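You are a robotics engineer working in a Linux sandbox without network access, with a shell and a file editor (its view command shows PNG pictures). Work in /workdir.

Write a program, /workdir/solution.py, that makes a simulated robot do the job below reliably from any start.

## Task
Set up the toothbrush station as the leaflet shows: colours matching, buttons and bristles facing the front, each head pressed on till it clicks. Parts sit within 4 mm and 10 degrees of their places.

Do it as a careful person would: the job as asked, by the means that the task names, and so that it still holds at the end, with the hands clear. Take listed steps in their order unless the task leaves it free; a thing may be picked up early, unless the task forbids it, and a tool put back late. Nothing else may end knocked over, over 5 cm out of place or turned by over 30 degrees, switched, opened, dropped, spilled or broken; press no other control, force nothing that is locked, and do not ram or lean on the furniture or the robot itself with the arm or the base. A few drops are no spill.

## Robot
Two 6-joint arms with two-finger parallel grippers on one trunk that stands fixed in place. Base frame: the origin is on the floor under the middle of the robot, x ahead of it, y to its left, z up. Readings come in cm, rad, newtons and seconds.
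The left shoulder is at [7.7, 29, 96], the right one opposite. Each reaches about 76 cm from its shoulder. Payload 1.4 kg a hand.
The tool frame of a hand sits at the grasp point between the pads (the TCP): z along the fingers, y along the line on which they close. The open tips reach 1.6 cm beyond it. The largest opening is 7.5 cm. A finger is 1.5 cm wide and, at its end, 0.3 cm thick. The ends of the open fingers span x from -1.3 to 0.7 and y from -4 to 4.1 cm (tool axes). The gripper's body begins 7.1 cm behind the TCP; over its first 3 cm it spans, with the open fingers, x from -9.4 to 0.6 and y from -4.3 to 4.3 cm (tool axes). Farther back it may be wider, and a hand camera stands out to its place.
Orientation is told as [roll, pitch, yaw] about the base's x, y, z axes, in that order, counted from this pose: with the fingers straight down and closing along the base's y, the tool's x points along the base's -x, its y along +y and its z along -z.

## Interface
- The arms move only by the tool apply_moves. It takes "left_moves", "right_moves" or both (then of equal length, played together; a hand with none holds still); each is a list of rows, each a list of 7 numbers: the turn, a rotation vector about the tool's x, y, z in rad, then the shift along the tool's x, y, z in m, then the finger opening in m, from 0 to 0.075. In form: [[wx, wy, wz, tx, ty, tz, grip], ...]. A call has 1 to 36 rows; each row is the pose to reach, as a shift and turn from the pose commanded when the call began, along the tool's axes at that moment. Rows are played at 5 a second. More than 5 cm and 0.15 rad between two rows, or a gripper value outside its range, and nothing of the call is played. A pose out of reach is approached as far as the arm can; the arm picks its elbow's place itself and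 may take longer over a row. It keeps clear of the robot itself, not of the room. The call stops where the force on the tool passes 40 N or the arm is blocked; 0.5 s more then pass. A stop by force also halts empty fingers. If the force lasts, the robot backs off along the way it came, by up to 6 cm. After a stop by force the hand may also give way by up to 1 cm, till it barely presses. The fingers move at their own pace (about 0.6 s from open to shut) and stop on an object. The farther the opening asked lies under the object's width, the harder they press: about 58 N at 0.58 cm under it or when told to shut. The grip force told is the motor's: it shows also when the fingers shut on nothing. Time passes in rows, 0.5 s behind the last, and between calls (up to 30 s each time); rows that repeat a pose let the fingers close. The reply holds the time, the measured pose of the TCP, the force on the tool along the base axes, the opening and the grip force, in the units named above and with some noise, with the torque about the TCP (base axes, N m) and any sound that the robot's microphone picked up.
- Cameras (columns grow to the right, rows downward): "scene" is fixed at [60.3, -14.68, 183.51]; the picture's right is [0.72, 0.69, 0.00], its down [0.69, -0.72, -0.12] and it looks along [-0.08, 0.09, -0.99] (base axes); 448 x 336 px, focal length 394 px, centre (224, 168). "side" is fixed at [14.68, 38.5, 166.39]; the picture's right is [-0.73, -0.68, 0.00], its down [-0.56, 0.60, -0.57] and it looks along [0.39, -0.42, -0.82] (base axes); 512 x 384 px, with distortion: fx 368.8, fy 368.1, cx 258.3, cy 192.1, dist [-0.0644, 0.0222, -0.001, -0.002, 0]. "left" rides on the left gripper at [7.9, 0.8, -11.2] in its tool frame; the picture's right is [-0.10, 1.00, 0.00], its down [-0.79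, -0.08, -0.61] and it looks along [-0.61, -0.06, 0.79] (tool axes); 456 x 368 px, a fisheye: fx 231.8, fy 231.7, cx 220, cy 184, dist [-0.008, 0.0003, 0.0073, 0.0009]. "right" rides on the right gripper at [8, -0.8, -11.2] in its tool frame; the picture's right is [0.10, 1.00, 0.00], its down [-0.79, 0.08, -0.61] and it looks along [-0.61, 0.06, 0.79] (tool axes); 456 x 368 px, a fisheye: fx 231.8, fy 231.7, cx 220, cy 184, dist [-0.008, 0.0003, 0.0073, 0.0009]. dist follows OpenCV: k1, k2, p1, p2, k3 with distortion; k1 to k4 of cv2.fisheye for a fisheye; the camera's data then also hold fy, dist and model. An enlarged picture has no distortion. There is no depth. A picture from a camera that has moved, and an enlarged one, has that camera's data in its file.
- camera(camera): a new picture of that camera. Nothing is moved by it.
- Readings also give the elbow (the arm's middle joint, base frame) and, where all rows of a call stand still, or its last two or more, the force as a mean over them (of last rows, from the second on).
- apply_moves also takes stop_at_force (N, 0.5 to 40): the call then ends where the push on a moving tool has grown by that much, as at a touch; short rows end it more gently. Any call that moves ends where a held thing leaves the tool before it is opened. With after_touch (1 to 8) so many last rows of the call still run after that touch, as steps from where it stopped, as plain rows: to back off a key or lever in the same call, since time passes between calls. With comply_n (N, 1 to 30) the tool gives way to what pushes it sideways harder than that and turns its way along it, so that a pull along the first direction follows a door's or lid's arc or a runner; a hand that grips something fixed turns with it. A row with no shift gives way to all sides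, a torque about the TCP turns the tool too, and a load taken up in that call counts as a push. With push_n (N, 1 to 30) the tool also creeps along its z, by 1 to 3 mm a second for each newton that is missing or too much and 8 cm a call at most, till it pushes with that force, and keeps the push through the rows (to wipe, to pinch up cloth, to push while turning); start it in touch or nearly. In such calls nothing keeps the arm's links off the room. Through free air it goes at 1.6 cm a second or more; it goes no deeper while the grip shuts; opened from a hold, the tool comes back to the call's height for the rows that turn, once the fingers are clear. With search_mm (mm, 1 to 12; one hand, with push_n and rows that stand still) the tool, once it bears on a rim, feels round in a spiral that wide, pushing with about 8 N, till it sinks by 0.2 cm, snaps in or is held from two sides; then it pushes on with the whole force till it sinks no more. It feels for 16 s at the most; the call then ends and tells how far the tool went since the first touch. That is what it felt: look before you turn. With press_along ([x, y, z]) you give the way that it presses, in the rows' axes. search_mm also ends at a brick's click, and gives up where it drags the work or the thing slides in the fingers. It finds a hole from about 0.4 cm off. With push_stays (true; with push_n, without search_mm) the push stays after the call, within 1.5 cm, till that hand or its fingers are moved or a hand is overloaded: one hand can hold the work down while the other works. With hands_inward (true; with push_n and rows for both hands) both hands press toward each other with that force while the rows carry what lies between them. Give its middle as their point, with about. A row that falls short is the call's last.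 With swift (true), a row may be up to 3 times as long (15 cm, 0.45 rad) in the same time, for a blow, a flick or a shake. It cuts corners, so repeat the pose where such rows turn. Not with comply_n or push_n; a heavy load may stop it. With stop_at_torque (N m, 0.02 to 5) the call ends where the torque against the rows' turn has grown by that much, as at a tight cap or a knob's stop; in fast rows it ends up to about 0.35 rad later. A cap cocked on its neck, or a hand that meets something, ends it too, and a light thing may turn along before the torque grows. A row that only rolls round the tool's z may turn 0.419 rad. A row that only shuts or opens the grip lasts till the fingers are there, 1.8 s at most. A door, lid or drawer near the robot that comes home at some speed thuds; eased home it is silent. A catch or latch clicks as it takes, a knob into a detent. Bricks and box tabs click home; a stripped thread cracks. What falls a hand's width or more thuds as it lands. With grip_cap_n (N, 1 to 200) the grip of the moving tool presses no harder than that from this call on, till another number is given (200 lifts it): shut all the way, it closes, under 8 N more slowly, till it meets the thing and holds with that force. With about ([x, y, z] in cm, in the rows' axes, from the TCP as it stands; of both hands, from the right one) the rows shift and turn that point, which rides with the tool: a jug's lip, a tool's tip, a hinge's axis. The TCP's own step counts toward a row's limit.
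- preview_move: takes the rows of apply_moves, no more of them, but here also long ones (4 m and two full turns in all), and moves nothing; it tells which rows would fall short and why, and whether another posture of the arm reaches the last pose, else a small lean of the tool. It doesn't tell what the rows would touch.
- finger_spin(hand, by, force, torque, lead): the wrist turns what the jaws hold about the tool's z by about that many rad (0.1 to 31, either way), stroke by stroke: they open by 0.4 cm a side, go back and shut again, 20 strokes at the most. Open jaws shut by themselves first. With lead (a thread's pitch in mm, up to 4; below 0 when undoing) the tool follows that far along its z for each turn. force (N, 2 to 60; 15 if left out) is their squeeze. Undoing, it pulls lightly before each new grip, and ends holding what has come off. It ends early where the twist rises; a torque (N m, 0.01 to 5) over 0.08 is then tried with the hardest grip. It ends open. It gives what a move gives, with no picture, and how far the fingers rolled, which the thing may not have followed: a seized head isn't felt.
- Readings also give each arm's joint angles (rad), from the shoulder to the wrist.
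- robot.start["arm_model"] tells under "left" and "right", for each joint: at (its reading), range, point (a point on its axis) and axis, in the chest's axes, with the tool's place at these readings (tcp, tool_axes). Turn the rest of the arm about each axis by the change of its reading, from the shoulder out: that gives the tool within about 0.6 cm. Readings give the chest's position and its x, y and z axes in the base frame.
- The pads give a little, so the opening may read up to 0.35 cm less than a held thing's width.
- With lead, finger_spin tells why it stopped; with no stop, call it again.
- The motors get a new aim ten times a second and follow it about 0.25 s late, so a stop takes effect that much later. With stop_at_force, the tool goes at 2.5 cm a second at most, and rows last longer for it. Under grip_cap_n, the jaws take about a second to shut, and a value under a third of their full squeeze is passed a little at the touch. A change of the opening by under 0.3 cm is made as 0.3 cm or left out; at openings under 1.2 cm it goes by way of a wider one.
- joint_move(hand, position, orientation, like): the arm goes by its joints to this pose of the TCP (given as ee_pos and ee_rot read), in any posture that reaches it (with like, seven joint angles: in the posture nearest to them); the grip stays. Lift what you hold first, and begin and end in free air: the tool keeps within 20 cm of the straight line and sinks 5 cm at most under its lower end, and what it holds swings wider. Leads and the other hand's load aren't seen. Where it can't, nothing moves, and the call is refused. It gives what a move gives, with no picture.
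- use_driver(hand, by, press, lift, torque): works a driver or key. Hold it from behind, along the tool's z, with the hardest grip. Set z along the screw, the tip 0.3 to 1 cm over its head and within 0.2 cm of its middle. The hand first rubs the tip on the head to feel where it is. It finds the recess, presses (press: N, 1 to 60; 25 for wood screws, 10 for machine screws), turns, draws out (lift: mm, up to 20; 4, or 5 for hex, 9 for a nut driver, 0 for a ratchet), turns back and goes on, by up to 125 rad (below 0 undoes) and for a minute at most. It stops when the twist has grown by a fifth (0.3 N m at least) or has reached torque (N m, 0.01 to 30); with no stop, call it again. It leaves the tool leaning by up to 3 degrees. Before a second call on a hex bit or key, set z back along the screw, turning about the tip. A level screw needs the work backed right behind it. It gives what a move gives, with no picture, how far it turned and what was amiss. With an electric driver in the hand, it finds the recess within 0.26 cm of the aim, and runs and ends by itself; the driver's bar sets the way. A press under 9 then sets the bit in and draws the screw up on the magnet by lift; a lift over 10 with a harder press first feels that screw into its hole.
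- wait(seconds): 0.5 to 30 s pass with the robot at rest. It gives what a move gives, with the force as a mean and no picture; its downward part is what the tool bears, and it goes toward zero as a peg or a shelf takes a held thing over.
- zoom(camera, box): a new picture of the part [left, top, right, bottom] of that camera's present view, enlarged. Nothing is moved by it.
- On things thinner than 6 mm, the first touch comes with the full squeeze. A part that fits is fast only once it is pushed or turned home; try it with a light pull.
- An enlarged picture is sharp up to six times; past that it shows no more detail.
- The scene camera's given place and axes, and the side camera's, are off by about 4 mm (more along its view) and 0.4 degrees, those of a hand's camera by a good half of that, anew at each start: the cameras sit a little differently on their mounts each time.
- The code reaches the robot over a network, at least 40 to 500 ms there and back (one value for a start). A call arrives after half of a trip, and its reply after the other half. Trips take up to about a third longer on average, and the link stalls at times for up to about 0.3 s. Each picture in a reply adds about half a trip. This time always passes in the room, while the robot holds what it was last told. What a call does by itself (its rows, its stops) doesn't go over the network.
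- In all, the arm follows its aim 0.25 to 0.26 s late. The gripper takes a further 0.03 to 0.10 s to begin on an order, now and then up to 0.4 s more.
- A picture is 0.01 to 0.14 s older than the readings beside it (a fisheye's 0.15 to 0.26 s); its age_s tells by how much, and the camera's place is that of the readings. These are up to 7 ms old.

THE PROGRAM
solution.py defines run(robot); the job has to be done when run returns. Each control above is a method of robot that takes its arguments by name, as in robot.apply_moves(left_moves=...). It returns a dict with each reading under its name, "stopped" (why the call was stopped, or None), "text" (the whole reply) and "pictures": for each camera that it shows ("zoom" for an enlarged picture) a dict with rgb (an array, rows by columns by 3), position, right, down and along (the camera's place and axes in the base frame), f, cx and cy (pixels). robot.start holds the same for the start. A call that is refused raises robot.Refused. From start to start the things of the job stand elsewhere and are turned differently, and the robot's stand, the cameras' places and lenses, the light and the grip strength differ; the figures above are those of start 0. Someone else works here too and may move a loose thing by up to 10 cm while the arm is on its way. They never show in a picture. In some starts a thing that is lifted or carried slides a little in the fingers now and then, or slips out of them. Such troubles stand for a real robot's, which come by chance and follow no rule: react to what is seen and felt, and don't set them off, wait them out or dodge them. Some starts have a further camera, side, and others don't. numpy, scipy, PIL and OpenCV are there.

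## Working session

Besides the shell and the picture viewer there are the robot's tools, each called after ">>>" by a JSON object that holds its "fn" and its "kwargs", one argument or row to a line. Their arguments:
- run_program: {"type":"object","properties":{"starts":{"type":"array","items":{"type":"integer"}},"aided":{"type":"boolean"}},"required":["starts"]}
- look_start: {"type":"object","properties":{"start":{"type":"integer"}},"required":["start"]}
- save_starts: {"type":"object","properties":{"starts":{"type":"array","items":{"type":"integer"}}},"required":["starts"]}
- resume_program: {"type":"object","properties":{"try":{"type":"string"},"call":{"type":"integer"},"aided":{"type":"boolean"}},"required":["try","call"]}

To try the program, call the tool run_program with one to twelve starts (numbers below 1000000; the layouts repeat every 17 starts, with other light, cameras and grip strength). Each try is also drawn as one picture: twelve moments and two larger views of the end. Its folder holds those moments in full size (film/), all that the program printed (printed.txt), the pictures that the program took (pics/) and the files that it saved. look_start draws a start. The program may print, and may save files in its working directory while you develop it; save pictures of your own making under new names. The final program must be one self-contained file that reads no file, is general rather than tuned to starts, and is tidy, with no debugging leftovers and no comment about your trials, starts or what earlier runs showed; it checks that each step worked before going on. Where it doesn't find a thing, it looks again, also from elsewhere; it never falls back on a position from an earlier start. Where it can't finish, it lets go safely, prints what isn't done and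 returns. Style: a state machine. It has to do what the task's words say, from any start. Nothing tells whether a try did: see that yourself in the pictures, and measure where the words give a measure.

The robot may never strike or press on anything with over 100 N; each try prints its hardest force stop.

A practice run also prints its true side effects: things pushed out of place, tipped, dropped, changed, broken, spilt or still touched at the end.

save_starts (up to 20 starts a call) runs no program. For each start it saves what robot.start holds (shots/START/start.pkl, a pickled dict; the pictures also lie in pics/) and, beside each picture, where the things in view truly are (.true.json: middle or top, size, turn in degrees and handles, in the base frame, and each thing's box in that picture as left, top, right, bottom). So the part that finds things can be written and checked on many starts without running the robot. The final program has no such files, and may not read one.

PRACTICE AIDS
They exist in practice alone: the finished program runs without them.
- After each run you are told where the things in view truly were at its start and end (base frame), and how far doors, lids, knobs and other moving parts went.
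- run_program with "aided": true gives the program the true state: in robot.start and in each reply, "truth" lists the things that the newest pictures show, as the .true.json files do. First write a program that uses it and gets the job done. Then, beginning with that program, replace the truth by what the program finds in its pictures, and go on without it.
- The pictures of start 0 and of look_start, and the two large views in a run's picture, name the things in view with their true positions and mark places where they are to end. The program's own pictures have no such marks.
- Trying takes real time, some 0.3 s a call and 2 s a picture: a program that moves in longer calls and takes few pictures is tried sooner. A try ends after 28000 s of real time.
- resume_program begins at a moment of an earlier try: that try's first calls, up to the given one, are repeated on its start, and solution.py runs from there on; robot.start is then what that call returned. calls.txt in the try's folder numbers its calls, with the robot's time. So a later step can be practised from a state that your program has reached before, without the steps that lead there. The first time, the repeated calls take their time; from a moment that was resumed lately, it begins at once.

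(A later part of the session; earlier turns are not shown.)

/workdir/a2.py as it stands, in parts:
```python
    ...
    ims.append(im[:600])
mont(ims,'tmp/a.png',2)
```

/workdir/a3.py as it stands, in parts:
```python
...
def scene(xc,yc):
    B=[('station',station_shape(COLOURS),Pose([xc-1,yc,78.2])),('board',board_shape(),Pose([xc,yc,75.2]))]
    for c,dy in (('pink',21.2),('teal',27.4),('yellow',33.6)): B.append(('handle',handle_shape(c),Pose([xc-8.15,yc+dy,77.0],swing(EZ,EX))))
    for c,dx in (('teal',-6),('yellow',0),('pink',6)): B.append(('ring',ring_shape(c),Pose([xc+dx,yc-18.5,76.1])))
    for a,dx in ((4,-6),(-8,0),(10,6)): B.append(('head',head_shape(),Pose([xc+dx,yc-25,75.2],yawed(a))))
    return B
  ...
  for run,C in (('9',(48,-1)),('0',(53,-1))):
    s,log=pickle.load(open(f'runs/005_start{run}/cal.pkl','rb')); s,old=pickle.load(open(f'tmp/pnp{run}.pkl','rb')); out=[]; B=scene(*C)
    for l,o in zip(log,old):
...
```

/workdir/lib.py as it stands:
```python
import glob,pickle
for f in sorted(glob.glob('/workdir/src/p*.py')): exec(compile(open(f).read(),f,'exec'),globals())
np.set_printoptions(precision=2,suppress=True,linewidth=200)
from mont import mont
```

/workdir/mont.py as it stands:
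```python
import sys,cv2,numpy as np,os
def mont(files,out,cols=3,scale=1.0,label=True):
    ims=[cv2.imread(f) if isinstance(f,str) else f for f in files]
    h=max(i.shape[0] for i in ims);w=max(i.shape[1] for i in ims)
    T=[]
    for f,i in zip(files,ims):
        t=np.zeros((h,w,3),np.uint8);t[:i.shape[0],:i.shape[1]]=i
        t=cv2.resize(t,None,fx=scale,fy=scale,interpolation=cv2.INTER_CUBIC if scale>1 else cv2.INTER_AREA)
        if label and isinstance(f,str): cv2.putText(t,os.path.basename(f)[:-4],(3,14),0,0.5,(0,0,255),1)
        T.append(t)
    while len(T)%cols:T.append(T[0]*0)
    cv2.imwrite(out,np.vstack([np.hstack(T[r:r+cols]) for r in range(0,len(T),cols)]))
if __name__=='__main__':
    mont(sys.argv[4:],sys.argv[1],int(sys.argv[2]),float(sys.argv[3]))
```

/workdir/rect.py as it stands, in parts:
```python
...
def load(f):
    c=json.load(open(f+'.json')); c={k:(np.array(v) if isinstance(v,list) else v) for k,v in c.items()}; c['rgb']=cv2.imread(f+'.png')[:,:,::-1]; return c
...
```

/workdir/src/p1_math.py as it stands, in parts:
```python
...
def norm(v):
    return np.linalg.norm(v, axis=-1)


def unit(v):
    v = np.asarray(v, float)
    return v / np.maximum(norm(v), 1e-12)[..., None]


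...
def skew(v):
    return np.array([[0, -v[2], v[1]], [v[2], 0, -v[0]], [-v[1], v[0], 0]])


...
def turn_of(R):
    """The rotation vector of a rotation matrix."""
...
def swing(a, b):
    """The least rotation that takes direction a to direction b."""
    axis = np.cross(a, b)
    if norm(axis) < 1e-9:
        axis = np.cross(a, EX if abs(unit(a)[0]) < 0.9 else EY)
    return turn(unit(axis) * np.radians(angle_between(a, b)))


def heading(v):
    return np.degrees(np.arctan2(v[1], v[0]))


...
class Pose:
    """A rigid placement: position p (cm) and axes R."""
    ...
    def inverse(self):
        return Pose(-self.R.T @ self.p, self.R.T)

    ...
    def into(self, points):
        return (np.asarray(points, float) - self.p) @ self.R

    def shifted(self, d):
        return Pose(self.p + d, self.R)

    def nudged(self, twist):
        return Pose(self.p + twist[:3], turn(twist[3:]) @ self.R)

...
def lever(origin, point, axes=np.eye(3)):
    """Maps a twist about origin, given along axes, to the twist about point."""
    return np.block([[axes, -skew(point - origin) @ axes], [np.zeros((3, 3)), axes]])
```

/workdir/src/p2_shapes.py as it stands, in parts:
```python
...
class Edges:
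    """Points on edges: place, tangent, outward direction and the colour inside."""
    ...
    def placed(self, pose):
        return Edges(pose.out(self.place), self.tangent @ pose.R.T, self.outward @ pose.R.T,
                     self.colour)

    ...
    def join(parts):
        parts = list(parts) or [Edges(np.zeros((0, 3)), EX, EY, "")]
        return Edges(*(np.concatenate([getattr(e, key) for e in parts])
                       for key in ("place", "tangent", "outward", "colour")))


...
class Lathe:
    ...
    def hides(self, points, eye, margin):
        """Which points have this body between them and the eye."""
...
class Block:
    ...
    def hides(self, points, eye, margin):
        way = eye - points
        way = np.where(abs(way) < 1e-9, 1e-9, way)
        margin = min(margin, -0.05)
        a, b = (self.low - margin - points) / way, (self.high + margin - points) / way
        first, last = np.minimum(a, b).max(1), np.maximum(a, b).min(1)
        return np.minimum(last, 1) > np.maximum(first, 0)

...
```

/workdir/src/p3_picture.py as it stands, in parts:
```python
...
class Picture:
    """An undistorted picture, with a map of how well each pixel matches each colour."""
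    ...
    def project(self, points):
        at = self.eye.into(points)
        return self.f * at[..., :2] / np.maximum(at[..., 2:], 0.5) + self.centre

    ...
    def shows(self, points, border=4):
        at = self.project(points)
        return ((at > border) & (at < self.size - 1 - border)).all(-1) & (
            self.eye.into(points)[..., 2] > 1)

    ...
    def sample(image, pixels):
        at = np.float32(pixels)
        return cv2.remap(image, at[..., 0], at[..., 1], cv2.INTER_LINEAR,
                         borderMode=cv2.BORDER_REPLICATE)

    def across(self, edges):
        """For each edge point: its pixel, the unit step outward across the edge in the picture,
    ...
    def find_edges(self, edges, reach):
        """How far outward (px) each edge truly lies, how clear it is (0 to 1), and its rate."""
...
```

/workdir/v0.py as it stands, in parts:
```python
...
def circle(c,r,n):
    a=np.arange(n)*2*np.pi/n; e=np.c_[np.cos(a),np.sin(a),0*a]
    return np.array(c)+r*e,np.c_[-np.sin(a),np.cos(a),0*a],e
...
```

```bash
cd /workdir
cat > src/p4_arm.py <<'E'

# ---------------------------------------------------------------------- arms

JOINTS = [0, 1, 3, 4, 5, 6]
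LINK_MASSES = np.array([0.0, 1.4, 1.0, 0.45, 0.35, 0.7])
FRICTION_LAG = np.radians([0.12, 0.35, 0.45, 0.7, 0.5, 0.55])
OPEN = 7.5

# What the readings may be off by: the arm's foot, the joints' zeros, their sag per N m, the
# camera's mount, play in the joints, and a rest that changes slowly with the posture.
FOOT, ZEROS, SAG, MOUNT, PLAY, REST = (slice(k, k + 6) for k in range(0, 36, 6))
ARM_SPREAD = np.r_[0.7, 0.4, 0.4, np.radians([0.5, 1.3, 0.4]),
                   np.radians([0.4, 0.8, 1.3, 2.0, 2.0, 2.5]),
                   np.radians([0.01, 0.08, 0.15, 0.25, 0.35, 0.8]),
                   0.22, 0.22, 0.3, np.radians([0.3, 0.3, 0.3]),
                   np.radians([0.04, 0.03, 0.03, 0.05, 0.09, 0.09]),
                   0.08, 0.08, 0.08, np.radians([0.12, 0.12, 0.12])]


def tool_pose(reply, side):
    spin = Rotation.from_euler("xyz", reply[side + "_ee_rot"]).as_matrix()
    return Pose(reply[side + "_ee_pos"], spin @ FINGERS_DOWN)


def cross(a, b):
    return a[..., [1, 2, 0]] * b[..., [2, 0, 1]] - a[..., [2, 0, 1]] * b[..., [1, 2, 0]]


class Arm:
    """One arm: its kinematics as read, their estimated errors, and its latest readings."""

    def __init__(self, start, side):
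        model, chest = start["arm_model"][side], np.array(start["chest position"])
        self.side, self.sign = side, 1 if side == "left" else -1
        self.q0 = np.array(model["at"])[JOINTS]
        self.limits = np.array(model["range"])[JOINTS]
        self.points = np.array(model["point"])[JOINTS] + chest
        self.axes = unit(np.array(model["axis"])[JOINTS])
        self.skews = np.array([skew(a) for a in self.axes])
        self.tool0 = Pose(model["tcp"] + chest,
                          Rotation.from_matrix(np.array(model["tool_axes"]).T).as_matrix())
        self.lens = start["pictures"][side]
        self.mount = tool_pose(start, side).inverse() @ Picture(self.lens).eye
        self.errors = np.zeros(len(ARM_SPREAD))
        self.errors[SAG] = np.radians([0, 0.04, 0.05, 0.3, 0.9, 0.3])
        self.q = self.q0
        self.trend = np.zeros(6)
        self.read(start)
        self.told = self.q
        self.grip = OPEN

    def read(self, reply):
        """Takes in a reply's readings and returns how far each joint has moved."""
        q = self.solve(tool_pose(reply, self.side), np.array(reply[self.side + "_joint angles"])[JOINTS])
        moved, self.q = q - self.q, q
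        self.opening = reply[self.side + "_opening"]
        self.squeeze = reply[self.side + "_grasp_force"]
        self.force = np.array(reply.get(self.side + "_mean force", reply[self.side + "_force"]))
        return moved

    def chain(self, q):
        """The tool's pose, and each joint's point and axis, for ideal joints at q."""
        a = (q - self.q0)[:, None, None]
        turns = np.eye(3) + np.sin(a) * self.skews + (1 - np.cos(a)) * self.skews @ self.skews
        R, p = np.eye(3), np.zeros(3)
        points, axes = np.empty((6, 3)), np.empty((6, 3))
        for i in range(6):
            points[i], axes[i] = R @ self.points[i] + p, R @ self.axes[i]
            R = R @ turns[i]
            p = points[i] - R @ self.points[i]
        return Pose(p, R) @ self.tool0, points, axes

    def solve(self, pose, q):
        """Ideal joint angles for a tool pose, near q; None if there are none."""
        for _ in range(25):
            tool, points, axes = self.chain(q)
            miss = tool.to(pose) * [1, 1, 1, 20, 20, 20]
            if norm(miss) < 2e-3:
                return q
            J = np.vstack([cross(axes, tool.p - points).T, 20 * axes.T])
            step = np.linalg.solve(J.T @ J + 0.3 * np.eye(6), J.T @ miss)
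            q = q + step * min(1, 0.5 / abs(step).max())
        return q if norm(miss) < 0.05 else None

    def weights(self, q):
        """Roughly the torque (N m) that the arm's own weight puts on each joint."""
        tool, points, axes = self.chain(q)
        middles = (points + np.vstack([points[1:], tool.p])) / 2
        middles[3:5] = points[4:6]
        moment = np.cumsum((LINK_MASSES[:, None] * middles)[::-1], 0)[::-1]
        moment -= np.cumsum(LINK_MASSES[::-1])[::-1, None] * points
        return 0.098 * (axes * cross(moment, -EZ)).sum(1)

    def bent(self, q):
        return self.errors[ZEROS] + self.errors[PLAY] + self.errors[SAG] * self.weights(q)

    def foot(self):
        origin = Pose(self.points[0])
        return origin.nudged(self.errors[FOOT]) @ origin.inverse()

    def hand(self, q=None):
        """Where the tool truly is when the joints read q."""
        q = self.q if q is None else q
        return (self.foot() @ self.chain(q + self.bent(q))[0]).nudged(self.errors[REST])

    def hand_rates(self):
        """How the true tool pose changes with each error."""
        tool, points, axes = self.chain(self.q + self.bent(self.q))
        J = np.vstack([cross(axes, tool.p - points).T, axes.T])
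        return np.hstack([lever(self.points[0], tool.p), J, J * self.weights(self.q),
                          np.zeros((6, 6)), J, np.eye(6)])

    def eye_in_hand(self):
        return self.mount.nudged(self.errors[MOUNT])

    def joints_for(self, hand, near=None):
        """The readings at which the tool truly has this pose; None if it is out of reach."""
        ideal = self.foot().inverse() @ hand.nudged(-self.errors[REST])
        q = self.solve(ideal, self.guess(ideal) if near is None else near + self.bent(near))
        return None if q is None else q - self.bent(q - self.errors[ZEROS])

    def guess(self, pose):
        """An elbow-up posture that points the arm at the pose."""
        q = np.array([0, 0.5, 1.5, 0.6, np.pi / 2, 0])
        wrist = pose.out([-4.4, 0, -17])
        q[0] = np.radians(heading(wrist - self.points[0])) * self.axes[0][2]
        q[3] = np.clip(np.pi - 2.0 - np.arccos(-pose.R[2, 2]), -1.2, 1.2)
        tool, _, axes = self.chain(q)
        q[5] = np.clip(turn_of(swing(pose.R[:, 2], tool.R[:, 2]) @ pose.R @ tool.R.T) @ axes[5], -2, 2)
        return q

    def leeway(self, q):
        """How far (rad) a posture is from the joints' ends and from a straight elbow."""
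        if q is None:
            return -1.0
        return min((q - self.limits[:, 0]).min(), (self.limits[:, 1] - q).min(), q[2] - 0.42)

    def window(self, points):
        """The box in the fisheye picture whose enlargement shows these points."""
        at = (self.hand() @ self.eye_in_hand()).into(points)
        flat = np.clip(at[:, :2] / np.maximum(at[:, 2:], 1.0), (-1.1, -0.92), (1.1, 0.8))
        low, high = flat.min(0), flat.max(0)
        half = max((high - low).max() / 2, 0.17)
        middle = (low + high) / 2
        low, high = np.minimum(low, middle - 0.8 * half), np.maximum(high, middle + 0.8 * half)

        def bend(x, y):
            r = max(np.hypot(x, y), 1e-6)
            return self.lens["f"] * np.arctan(r) / r * np.array([x, y])
        box = [bend(low[0], middle[1])[0], bend(middle[0], low[1])[1],
               bend(high[0], middle[1])[0], bend(middle[0], high[1])[1]]
        box = np.add(box, [self.lens["cx"], self.lens["cy"]] * 2)
        return [int(round(v)) for v in np.clip(box, 0, self.lens["rgb"].shape[1::-1] * 2)]

E
cat > src/p5_world.py <<'E'

# --------------------------------------------------------------------- world

class Body:
    """A rigid thing, placed relative to a parent: the table, a hand or another thing."""

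    def __init__(self, name, kind, shape, colour=None):
        self.name, self.kind, self.shape, self.colour = name, kind, shape, colour
        self.middle = LENGTH.get(kind, 0) / 2 * EZ
        self.parent, self.local = None, Pose()

    def nudge(self, twist):
        about = Pose(self.middle)
        self.local = (self.local @ about).nudged(twist) @ about.inverse()


def spread(shift, degrees, axes=np.eye(3)):
    """A pose's covariance from its standard deviations along the given axes."""
    root = lever(np.zeros(3), np.zeros(3), axes) * np.r_[np.ones(3) * shift,
                                                         np.ones(3) * np.radians(degrees)]
    return root @ root.T


def finger_planes(opening, side):
    """One finger as half-spaces n.x < d in the tool's axes."""
    normals = unit([[1, 0, 0], [0, 0, 1], [-0.84, 0, 0.54], [0, 0, -1], [0, -side, 0], [0, side, 0.03]])
    return normals, np.array([0.7, 1.6, 1.4, 7.1, -opening / 2, opening / 2 + 0.38])


def gripper_hides(points, eye, opening, margin=0.12):
    """Which points, given in the tool's axes like the eye, lie behind the gripper."""
    way = points - eye
    hidden = way[:, 0] * (-6.0 - eye[2]) < (1.2 - eye[0]) * way[:, 2]
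    for side in (-1, 1):
        normals, limits = finger_planes(opening, side)
        rate = way @ normals.T
        t = (limits + margin - normals @ eye) / np.where(abs(rate) < 1e-9, 1e-9, rate)
        hidden |= np.where(rate < 0, t, 0).max(1) < np.where(rate >= 0, t, 1.03).min(1)
    return hidden


class World:
    """One Kalman filter over both arms' errors and the poses of all things."""

    def __init__(self, arms):
        self.arms, self.bodies, self.slots = arms, {}, {}
        self.cov = np.zeros((0, 0))
        self.rng = np.random.default_rng(0)
        for side in arms:
            self.reset(side, np.diag(ARM_SPREAD ** 2))

    def reset(self, name, cov):
        if name not in self.slots:
            self.slots[name] = slice(len(self.cov), len(self.cov) + len(cov))
            self.cov = np.pad(self.cov, (0, len(cov)))
        slot = self.slots[name]
        self.cov[slot] = self.cov[:, slot] = 0
        self.cov[slot, slot] = cov

    def loosen(self, name, cov):
        self.cov[self.slots[name], self.slots[name]] += cov

    def put(self, body, parent, local, cov):
        body.parent, body.local = parent, local
        self.bodies[body.name] = body
        self.reset(body.name, cov)

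    def forget(self, name):
        self.bodies.pop(name, None)

    def arm_moved(self, arm, moved):
        keep = np.ones(len(ARM_SPREAD))
        keep[PLAY] = np.exp(-np.maximum(abs(moved) - 0.001, 0) / 0.004)
        keep[REST] = np.exp(-(norm(moved) / 1.0) ** 1.5)
        slot = self.slots[arm.side]
        arm.errors *= keep
        self.cov[slot] *= keep[:, None]
        self.cov[:, slot] *= keep
        self.cov[slot, slot] += np.diag((1 - keep ** 2) * ARM_SPREAD ** 2)

    def pose(self, name):
        if name is None:
            return Pose()
        if name in self.arms:
            return self.arms[name].hand()
        return self.pose(self.bodies[name].parent) @ self.bodies[name].local

    def middle(self, name):
        return self.pose(name).out(self.bodies[name].middle)

    def eye(self, arm):
        return arm.hand() @ arm.eye_in_hand()

    def rates(self, name, point):
        """How a thing's twist about a point changes with the state."""
        if name in self.arms:
            found = np.zeros((6, len(self.cov)))
            found[:, self.slots[name]] = lever(self.pose(name).p, point) @ self.arms[name].hand_rates()
            return found
        if name is None:
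            return np.zeros((6, len(self.cov)))
        parent = self.bodies[name].parent
        found = self.rates(parent, point)
        found[:, self.slots[name]] += lever(self.middle(name), point, self.pose(parent).R)
        return found

    def seen_rates(self, name, arm):
        """How a thing's twist about its middle, as a hand's camera sees it, changes with the state."""
        point = self.middle(name)
        found = self.rates(name, point) - self.rates(arm.side, point)
        found[:, self.slots[arm.side]][:, MOUNT] -= lever(self.eye(arm).p, point, arm.hand().R)
        return found

    def doubt(self, name, other, point):
        """The largest standard deviation (cm) of a point of one thing relative to another."""
        A = (self.rates(name, point) - self.rates(other, point))[:3]
        return float(np.sqrt(np.linalg.eigvalsh(A @ self.cov @ A.T)[-1]))

    def apply(self, step):
        for side, arm in self.arms.items():
            arm.errors += step[self.slots[side]]
        for name, body in self.bodies.items():
            body.nudge(step[self.slots[name]])

    def update(self, model, information, pull, floor=0.0):
        """An iterated Kalman step. model() gives the offset from the measurement and its rates;
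        the measurement's cost is offset.information.offset / 2 - pull.offset."""
        total = np.zeros(len(self.cov))
        for _ in range(4):
            offset, A = model()
            PA = self.cov @ A.T
            blend = np.linalg.inv(np.eye(len(A)) + information @ (A @ PA + floor))
            step = PA @ blend @ (pull - information @ (offset - A @ total)) - total
            self.apply(step)
            total += step
            if abs(A @ step).max() < 0.02:
                break
        self.cov -= PA @ blend @ information @ PA.T
        self.cov = (self.cov + self.cov.T) / 2

    def visible_edges(self, picture, arm, body, pose):
        """The edges of a thing at this pose that nothing known hides, and how many it has in all."""
        eye = picture.eye.p
        own_eye = pose.into(eye)
        step = np.clip(6 * norm(own_eye - body.middle) / picture.f, 0.12, 1.0)
        parts = []
        for part in body.shape:
            edges = part.edges(own_eye, step)
            for other in body.shape if part.solid else ():
                if other.solid and len(edges):
                    edges = edges[~other.hides(edges.place, own_eye, -0.04)]
            parts.append(edges)
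        edges = Edges.join(parts).placed(pose)
        whole = len(edges)
        edges = edges[picture.shows(edges.place)]
        hand = arm.hand()
        edges = edges[~gripper_hides(hand.into(edges.place), hand.into(eye), arm.opening)]
        for other in self.bodies.values():
            if other.name != body.name and other.kind != "leaflet":
                at = self.pose(other.name)
                for part in other.shape:
                    if part.solid and len(edges):
                        edges = edges[~part.hides(at.into(edges.place), at.into(eye), 0.1)]
        return edges, whole

    def search(self, picture, edges, middle, prior):
        """The twist, within the prior, that best lays the edges over their colours."""
        edges = edges[self.rng.permutation(len(edges))[:120]]
        at, normal, _ = picture.across(edges)
        J = np.stack([(picture.project(edges.place + 1e-3 * (e[:3] + cross(e[3:], edges.place - middle)))
                       - at) / 1e-3 for e in np.eye(6)], 2)
        root = np.linalg.cholesky(prior + 1e-12 * np.eye(6))
        J = np.float32(J @ root)
        mean, shape = np.zeros(6), 1.3 * np.eye(6)
        radius = norm(at - at.mean(0)).mean()
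        for _ in range(7):
            scatter = np.sqrt(((np.einsum("nd,ndk->nk", normal, J) @ shape) ** 2).sum(1).mean())
            if scatter < 1.2:
                break
            blur = np.clip(0.25 * scatter, 1.0, max(0.2 * radius, 2.0))
            tried = mean + self.rng.normal(size=(900, 6)) @ shape.T
            where = at + (np.float32(tried) @ J.reshape(-1, 6).T).reshape(len(tried), -1, 2)
            score = -0.002 * len(edges) * (tried ** 2).sum(1)
            for colour in set(edges.colour) - {"any"}:
                image, k = cv2.GaussianBlur(picture.match(colour), (0, 0), blur), edges.colour == colour
                gap = (blur + 1) * normal[k]
                score += (picture.sample(image, where[:, k] - gap)
                          - picture.sample(image, where[:, k] + gap)).sum(1)
            best = tried[np.argsort(-score)[:30]]
            mean = best[:10].mean(0)
            shape = np.linalg.cholesky(1.4 * np.cov(best.T) + 1e-6 * np.eye(6))
        return root @ mean

    def match(self, picture, arm, body, pose, prior):
        """Fits a thing's edges to a picture, beginning at a pose with a prior covariance."""
        about = Pose(body.middle)
        first = now = pose @ about
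        edges, whole = self.visible_edges(picture, arm, body, pose)
        if len(edges) < 12:
            return Match()
        now = now.nudged(self.search(picture, edges, now.p, prior))
        stiffness = np.zeros((7, 7))
        stiffness[:6, :6], stiffness[6, 6] = np.linalg.inv(prior + 1e-12 * np.eye(6)), 1 / 0.3 ** 2
        for reach in (6, 4, 3, 2):
            edges, whole = self.visible_edges(picture, arm, body, now @ about.inverse())
            if len(edges) < 12:
                return Match()
            offset, clear, rate = picture.find_edges(edges, reach)
            J = np.c_[rate, cross(edges.place - now.p, rate), np.ones(len(rate))]
            noise = np.hypot(0.5, 0.02 * norm(rate))
            drift, x = np.r_[first.to(now), 0], np.zeros(7)
            for gate in (3 * reach, 1.5 * reach, reach, 0.7 * reach):
                miss = offset - J @ x
                weight = clear * np.maximum(1 - (miss / (gate * np.maximum(noise, 1))) ** 2, 0) ** 2
                JW = J.T * weight / noise ** 2 * min(1, 60 / len(edges))
                x = np.linalg.solve(JW @ J + stiffness, JW @ offset - stiffness @ drift)
            now = now.nudged(x[:6])
        information, pull = JW @ J, JW @ (offset - J[:, :6] @ x[:6])
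        grow = information[:6, 6] / (information[6, 6] + stiffness[6, 6])
        good = (clear > 0.3) & (abs(offset - J @ x) < 2 * noise)
        drift = first.to(now)
        return Match(now, information[:6, :6] - np.outer(grow, information[6, :6]),
                     pull[:6] - grow * pull[6], good, edges, whole,
                     np.sqrt(drift @ stiffness[:6, :6] @ drift))

    def measure(self, picture, arm, name, least=0.5):
        """Refines a known thing from a picture. The match tells whether it was there."""
        body, picture.eye = self.bodies[name], self.eye(arm)
        A = self.seen_rates(name, arm)
        way = self.middle(name) - picture.eye.p
        floor = spread(0.008 + 0.0003 * norm(way), 0.06 if body.kind in ("station", "board") else 0.3)
        floor[:3, :3] += 0.002 ** 2 * np.outer(way, way)
        found = self.match(picture, arm, body, self.pose(name), A @ self.cov @ A.T + floor)
        found.ok = found.count >= 12 and found.quality >= least and found.surprise < 8
        if found.ok:
            seen = picture.eye.inverse() @ found.middle

            def model():
                return ((self.eye(arm) @ seen).to(self.pose(name) @ Pose(body.middle)),
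                        self.seen_rates(name, arm))
            self.update(model, found.information, found.pull, floor)
            picture.eye = self.eye(arm)
        return found


class Match:
    """How a thing's edges fitted a picture."""

    def __init__(self, middle=None, information=None, pull=None, good=(), edges=(), whole=1,
                 surprise=0.0):
        self.middle, self.information, self.pull = middle, information, pull
        self.good, self.edges, self.surprise = good, edges, surprise
        self.count = int(np.sum(good))
        self.quality = self.count / max(len(edges), 1)
        self.in_view = len(edges) / max(whole, 1)
        self.ok = False

E
cat >> lib.py <<'E'
def overlay(pic,matches,k=1.5):
    im=cv2.resize(np.uint8(np.clip(pic.rgb[:,:,::-1]*255,0,255)),None,fx=k,fy=k,interpolation=cv2.INTER_CUBIC)
    for m in matches:
        if len(m.edges)==0: continue
        for u,g in zip(m.px if hasattr(m,'px') else pic.project(m.edges.place),m.good):
            cv2.circle(im,tuple(np.round(((u+.5)*k-.5)*16).astype(int)),14,((0,255,0) if m.ok else (255,255,0)) if g else (0,0,255),-1,cv2.LINE_AA,4)
    return im
E
cat > a4.py <<'E'
from lib import *
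import time
from a3 import scene
for run,C in (('9',(48,-1)),('0',(53,-1)),('13',(43,9))):
    s,log=pickle.load(open(f'runs/005_start{run}/cal.pkl','rb'))
    arms={h:Arm(s,h) for h in('left','right')}; W=World(arms)
    W.put(Body('table','table',[]),None,Pose([0,0,74.3]),spread([0,0,1.5],0.03))
    for i,(n,S,T) in enumerate(scene(*C)):
        sp={'station':spread([1.5,1.5,.02],[.05,.05,2]),'board':spread([1.5,1.5,.01],[.02,.02,2]),'handle':spread([1,1,.05],[5,.5,3]),'ring':spread([1,1,.05],[1,1,1]),'head':spread([1,1,.03],[1,1,15])}[n]
        W.put(Body(n+str(i),n,S),'table',T.shifted([.5,-.5,-74]),sp)
    t0=time.time();ims=[]
    for i,l in enumerate(log[:8]+log[22:30]+log[8:22]+log[30:]):
        a=arms[l['h']]; W.arm_moved(a,a.read(l['r'])); p=Picture(l['pic'])
        a.q=a.solve(p.eye@a.mount.inverse(),a.q)
        before=a.hand(); M={}
        for n in W.bodies:
            if n=='table' or (i<2 and n[:5] not in('stati','board')): continue
            M[n]=W.measure(p,a,n)
        d=before.to(a.hand())
        if run=='9' and i<22 or i%8==0: print(i,l['h'],d[:3],np.degrees(d[3:]),' '.join('%s:%.1f/%.0f'%(n[:2],m.quality,m.surprise) for n,m in M.items() if len(m.edges)))
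        if i in(0,3,9,20): ims.append(overlay(p,M.values()))
    print(time.time()-t0,W.pose('station0').p,heading(W.pose('station0').R[:,0]))
    St=W.pose('station0')
    for n in list(W.bodies)[2:]: print('   ',n,St.into(W.pose(n).p)+[-1,0,3],'%.1f'%heading(St.R.T@W.pose(n).R[:,0]),end='')
    print()
    if run=='9': mont(ims,'tmp/a.png',2)
E
python3 a4.py
```

```text
0 left [-0.19  0.17 -0.69] [0.65 2.08 0.16] st:0.8/1 bo:1.0/1
1 left [-0.25  0.31  0.65] [ 0.18  0.11 -0.47] st:1.0/2 bo:1.0/2
2 left [0.52 0.29 0.09] [-0.39  0.01  0.4 ] st:0.9/1 bo:0.8/1 ha:1.0/2 ri:1.0/1 he:0.9/1 he:0.8/1 he:0.9/1
3 left [-0.02 -0.33 -0.12] [-0.09  0.59 -0.31] st:0.9/2 bo:0.9/2 ha:0.7/2 ri:1.0/1 ri:0.8/1 he:0.8/5 he:0.9/4 he:0.5/3
4 left [ 0.16  0.03 -0.06] [ 0.02 -0.19  0.12] st:1.0/3 bo:0.9/2 ha:0.7/1 ha:0.6/1 ha:0.4/3 ri:1.0/0
5 left [-0.04 -0.09  0.05] [-0.06 -0.09 -0.06] st:1.0/1 bo:0.9/2 ha:1.0/1 ha:0.9/2 ri:0.9/1 he:0.9/1 he:0.5/2
6 left [ 0.06 -0.03  0.03] [-0.07  0.01 -0.02] st:1.0/1 bo:0.9/1 ha:0.9/1 ha:0.7/1 ha:0.7/1 ri:0.5/0 ri:0.9/1 he:0.6/1
7 left [0.06 0.09 0.09] [ 0.1  -0.05  0.17] st:0.9/2 bo:0.7/1 ri:0.8/0 ri:0.8/0 ri:0.8/0 he:0.6/1 he:0.9/2 he:1.0/1
8 right [ 0.11 -1.02 -0.37] [-2.41  1.88  2.66] st:0.9/3 bo:0.9/2 ha:0.7/1 ha:0.9/1 ri:0.8/1 ri:0.8/1 ri:0.8/1 he:0.8/3 he:0.9/1 he:0.8/2
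9 right [0.1  0.07 0.11] [ 0.69 -0.04 -0.14] st:1.0/2 bo:0.9/2 ha:0.7/1 ha:0.8/1 ha:0.9/1
10 right [0.03 0.15 0.26] [ 0.15 -0.1   0.3 ] st:1.0/2 bo:1.0/2 ha:0.7/1 ha:0.5/1 ha:0.2/1
11 right [ 0.07 -0.02  0.05] [0.09 0.03 0.1 ] st:1.0/2 bo:0.9/1 ha:0.6/2 ha:0.8/1 ha:0.8/1 ri:0.9/2 ri:1.0/1 ri:0.9/0
12 right [0.   0.03 0.11] [ 0.38 -0.    0.17] st:1.0/2 bo:0.9/1 ha:0.6/1 ha:0.5/2 ha:0.5/2
13 right [ 0.01 -0.01 -0.07] [-0.06  0.09  0.21] st:1.0/2 bo:0.9/2 ha:0.6/1 ha:0.5/1 ha:0.5/1 ri:1.0/2 ri:0.9/1
14 right [-0.03 -0.11  0.  ] [-0.09 -0.1  -0.06] st:1.0/1 bo:1.0/2 ha:0.8/1 ha:0.8/1 ha:0.4/2
15 right [ 0.09 -0.09 -0.02] [ 0.05 -0.07 -0.06] st:1.0/2 bo:0.9/1 ha:0.6/1 ha:0.5/1 ha:0.4/0
16 left [0.01 0.05 0.02] [-0.03 -0.09  0.01] st:1.0/1 bo:0.9/2 ha:0.7/1 ha:0.7/1 ha:0.6/1 ri:0.9/1
17 left [ 0.03 -0.02  0.02] [0.   0.16 0.12] st:0.9/1 bo:0.9/1 ha:1.0/1 ri:1.0/1 he:0.9/1 he:0.6/2 he:0.8/2
18 left [ 0.13 -0.05  0.08] [-0.12 -0.07 -0.18] st:0.9/2 bo:0.9/2 ha:1.0/3 ri:0.8/0 he:0.5/3 he:0.6/1
19 left [-0.1  -0.03  0.02] [ 0.03  0.09 -0.25] st:1.0/1 bo:0.9/2 ha:0.7/1 ha:0.7/1 ha:0.7/1 ri:0.8/0 ri:0.9/1 he:0.9/3
20 left [0.07 0.11 0.08] [-0.04 -0.1   0.14] st:0.9/1 bo:0.9/1 ha:1.0/2 ri:0.9/1 ri:0.8/1 ri:0.8/1 he:0.8/2 he:0.5/2 he:0.8/2
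21 left [-0.03 -0.07 -0.01] [ 0.05  0.07 -0.14] st:1.0/1 bo:0.8/1 ha:0.9/1 ri:0.9/2 he:0.8/2 he:0.5/1 he:0.9/1
24 left [-0.07 -0.05 -0.07] [ 0.09  0.09 -0.18] st:0.9/2 bo:0.9/1 ha:0.8/1 ri:0.8/0 ri:0.7/1 ri:0.8/0 he:0.6/2 he:1.0/1 he:0.5/1
32 right [-0.    0.05 -0.08] [ 0.03 -0.01  0.14] st:1.0/2 bo:0.9/1 ha:0.6/1 ha:0.6/1 ha:0.6/1
40 right [-0.04  0.08 -0.06] [-0.06  0.03  0.12] st:0.9/2 bo:0.9/1 ha:0.8/1 ha:0.6/1 ha:0.2/1 ri:0.8/1 ri:0.9/0 ri:0.9/0
8.311247825622559 [47.07 -1.2  78.14] -0.14009516200632519
    board1 [ 0.02  0.01 -0.03] 0.1    handle2 [-8.22 21.13  1.88] -91.4    handle3 [-8.16 27.4   1.84] 95.3    handle4 [-8.15 33.66  1.85] 91.8    ring5 [ -5.96 -18.54   0.88] 0.1    ring6 [  0.04 -18.54   0.87] 0.1    ring7 [  6.03 -18.53   0.86] 0.1    head8 [ -5.81 -25.33   0.03] 1.7    head9 [  0.18 -25.24   0.03] -13.0    head10 [  6.28 -25.31   0.08] 10.1
0 left [-0.16  0.53 -0.62] [ 2.35  0.42 -2.43] st:1.0/2 bo:1.0/2
8 right [-0.02 -0.24  0.14] [-0.4  -0.36  1.73] st:1.0/1 bo:1.0/2 ha:0.8/1 ha:0.5/1 ha:0.3/2
16 left [ 0.03  0.07 -0.01] [0.13 0.13 0.18] st:0.9/1 bo:0.9/1 ha:0.9/3 ri:1.0/2 he:0.7/1 he:0.5/2
24 left [0.04 0.14 0.08] [ 0.13 -0.09  0.09] st:1.0/2 bo:1.0/1 ri:0.7/1 ri:0.8/0 he:0.8/1 he:0.9/1 he:0.6/1
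32 right [-0.06  0.11  0.04] [ 0.08 -0.03  0.02] st:1.0/2 bo:1.0/1 ha:0.7/1 ha:0.7/1 ha:0.4/0 ri:1.0/1 ri:0.9/1
40 right [-0.04 -0.04 -0.02] [-0.06  0.03 -0.17] st:0.9/2 bo:1.0/1 ha:0.8/1 ha:0.9/1 ri:0.9/0 ri:0.6/0 ri:0.8/1 he:0.8/1 he:0.8/1
8.019299268722534 [52.18 -1.24 78.2 ] -0.22537393552036522
    board1 [ 0.03 -0.04 -0.04] 0.1    handle2 [-8.2  21.14  1.85] -93.6    handle3 [-8.16 27.39  1.84] 93.1    handle4 [-8.17 33.63  1.89] 92.5    ring5 [ -5.98 -18.55   0.91] 0.2    ring6 [  0.07 -18.56   0.85] 0.2    ring7 [  6.05 -18.54   0.86] 0.2    head8 [ -5.91 -25.12  -0.02] 8.0    head9 [  0.12 -25.1    0.03] -12.1    head10 [  6.13 -25.1    0.02] 7.9
0 left [ 0.4  -0.32  0.7 ] [-0.73 -1.79  1.2 ] st:0.9/1 bo:1.0/2
8 right [0.39 0.09 0.59] [ 1.06 -0.77 -1.63] st:1.0/1 bo:0.9/2 ha:0.7/1 ha:0.5/1 ha:0.5/1
16 left [ 0.02 -0.04  0.01] [-0.14 -0.02  0.11] st:0.9/1 bo:0.6/2 ha:0.7/1 ha:0.6/1 ha:0.6/1 ri:0.9/0 ri:0.9/0
24 left [ 0.03 -0.02  0.01] [-0.1   0.04 -0.09] st:1.0/1 bo:0.9/1 ri:0.7/0 ri:0.6/0 he:0.8/1 he:0.6/1 he:0.8/2
32 right [-0.05  0.06  0.06] [ 0.07 -0.05 -0.05] st:1.0/1 bo:0.9/2 ha:0.6/1 ha:0.7/0 ha:0.5/1
40 right [-0.2   0.01 -0.03] [-0.03  0.26  0.23] st:0.9/3 bo:0.9/1 ha:0.8/1 ha:0.9/1 ha:0.7/1
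7.108003377914429 [42.46  8.84 77.74] -0.06916207674195352
    board1 [ 0.01 -0.   -0.03] 0.1    handle2 [-8.23 21.15  1.89] -92.9    handle3 [-8.19 27.42  1.87] 92.9    handle4 [-8.19 33.72  1.84] 90.8    ring5 [ -5.93 -18.66   0.86] 0.1    ring6 [  0.06 -18.84   0.86] 0.1    ring7 [  6.06 -18.83   0.84] 0.1    head8 [ -5.86 -25.42  -0.02] 5.0    head9 [  0.26 -25.47   0.  ] -10.0    head10 [  6.22 -25.4   -0.01] 11.7
```

```bash
cd /workdir && ls -la . src runs | head -100 && wc -l src/*.py
```

```text
.:
total 96
drwxr-xr-x  8 agent agent 4096 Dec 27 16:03 .
drwxr-xr-x 22 root  root  4096 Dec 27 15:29 ..
-rw-r--r--  1 agent agent 2200 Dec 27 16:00 a1.py
-rw-r--r--  1 agent agent 2705 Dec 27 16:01 a1b.py
-rw-r--r--  1 agent agent  824 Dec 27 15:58 a2.py
-rw-r--r--  1 agent agent 2940 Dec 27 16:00 a3.py
-rw-r--r--  1 agent agent 1567 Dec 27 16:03 a4.py
-rw-r--r--  1 agent agent 2199 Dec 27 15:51 e_cal.py
-rw-r--r--  1 agent agent 1057 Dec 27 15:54 e_zoom.py
-rw-r--r--  1 agent agent 1711 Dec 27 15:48 kin.py
-rw-r--r--  1 agent agent  655 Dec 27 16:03 lib.py
-rw-r--r--  1 agent agent  125 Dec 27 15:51 mkexp.py
-rw-r--r--  1 agent agent  773 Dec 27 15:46 mont.py
drwxr-xr-x  2 agent agent 4096 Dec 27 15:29 pics
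-rw-r--r--  1 agent agent 1107 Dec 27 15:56 rect.py
drwxr-xr-x 11 agent agent 4096 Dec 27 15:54 runs
drwxr-xr-x 19 agent agent 4096 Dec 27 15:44 shots
-rw-r--r--  1 agent agent 2770 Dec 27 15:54 solution.py
drwxr-xr-x  2 agent agent 4096 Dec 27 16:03 src
drwxr-xr-x  3 agent agent 4096 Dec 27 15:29 start0
drwxr-xr-x  2 agent agent 4096 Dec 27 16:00 tmp
-rw-r--r--  1 agent agent 5282 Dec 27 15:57 v0.py

runs:
total 44
drwxr-xr-x 11 agent agent 4096 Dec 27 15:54 .
drwxr-xr-x  8 agent agent 4096 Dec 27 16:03 ..
drwxr-xr-x  3 agent agent 4096 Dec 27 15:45 002_start12
drwxr-xr-x  4 agent agent 4096 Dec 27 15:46 003_start9
drwxr-xr-x  4 agent agent 4096 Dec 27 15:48 004_start9
drwxr-xr-x  4 agent agent 4096 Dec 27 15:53 005_start0
drwxr-xr-x  4 agent agent 4096 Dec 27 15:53 005_start13
drwxr-xr-x  4 agent agent 4096 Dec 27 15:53 005_start9
drwxr-xr-x  4 agent agent 4096 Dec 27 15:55 006_start2
drwxr-xr-x  4 agent agent 4096 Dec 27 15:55 006_start4
drwxr-xr-x  4 agent agent 4096 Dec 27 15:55 006_start6

src:
total 52
drwxr-xr-x 2 agent agent  4096 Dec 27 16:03 .
drwxr-xr-x 8 agent agent  4096 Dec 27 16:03 ..
-rw-r--r-- 1 agent agent  2953 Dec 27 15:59 p1_math.py
-rw-r--r-- 1 agent agent 10004 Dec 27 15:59 p2_shapes.py
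-rw-r--r-- 1 agent agent  5223 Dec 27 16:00 p3_picture.py
-rw-r--r-- 1 agent agent  7307 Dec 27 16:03 p4_arm.py
-rw-r--r-- 1 agent agent 11900 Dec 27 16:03 p5_world.py
  108 src/p1_math.py
  228 src/p2_shapes.py
  101 src/p3_picture.py
  154 src/p4_arm.py
  257 src/p5_world.py
  848 total
```

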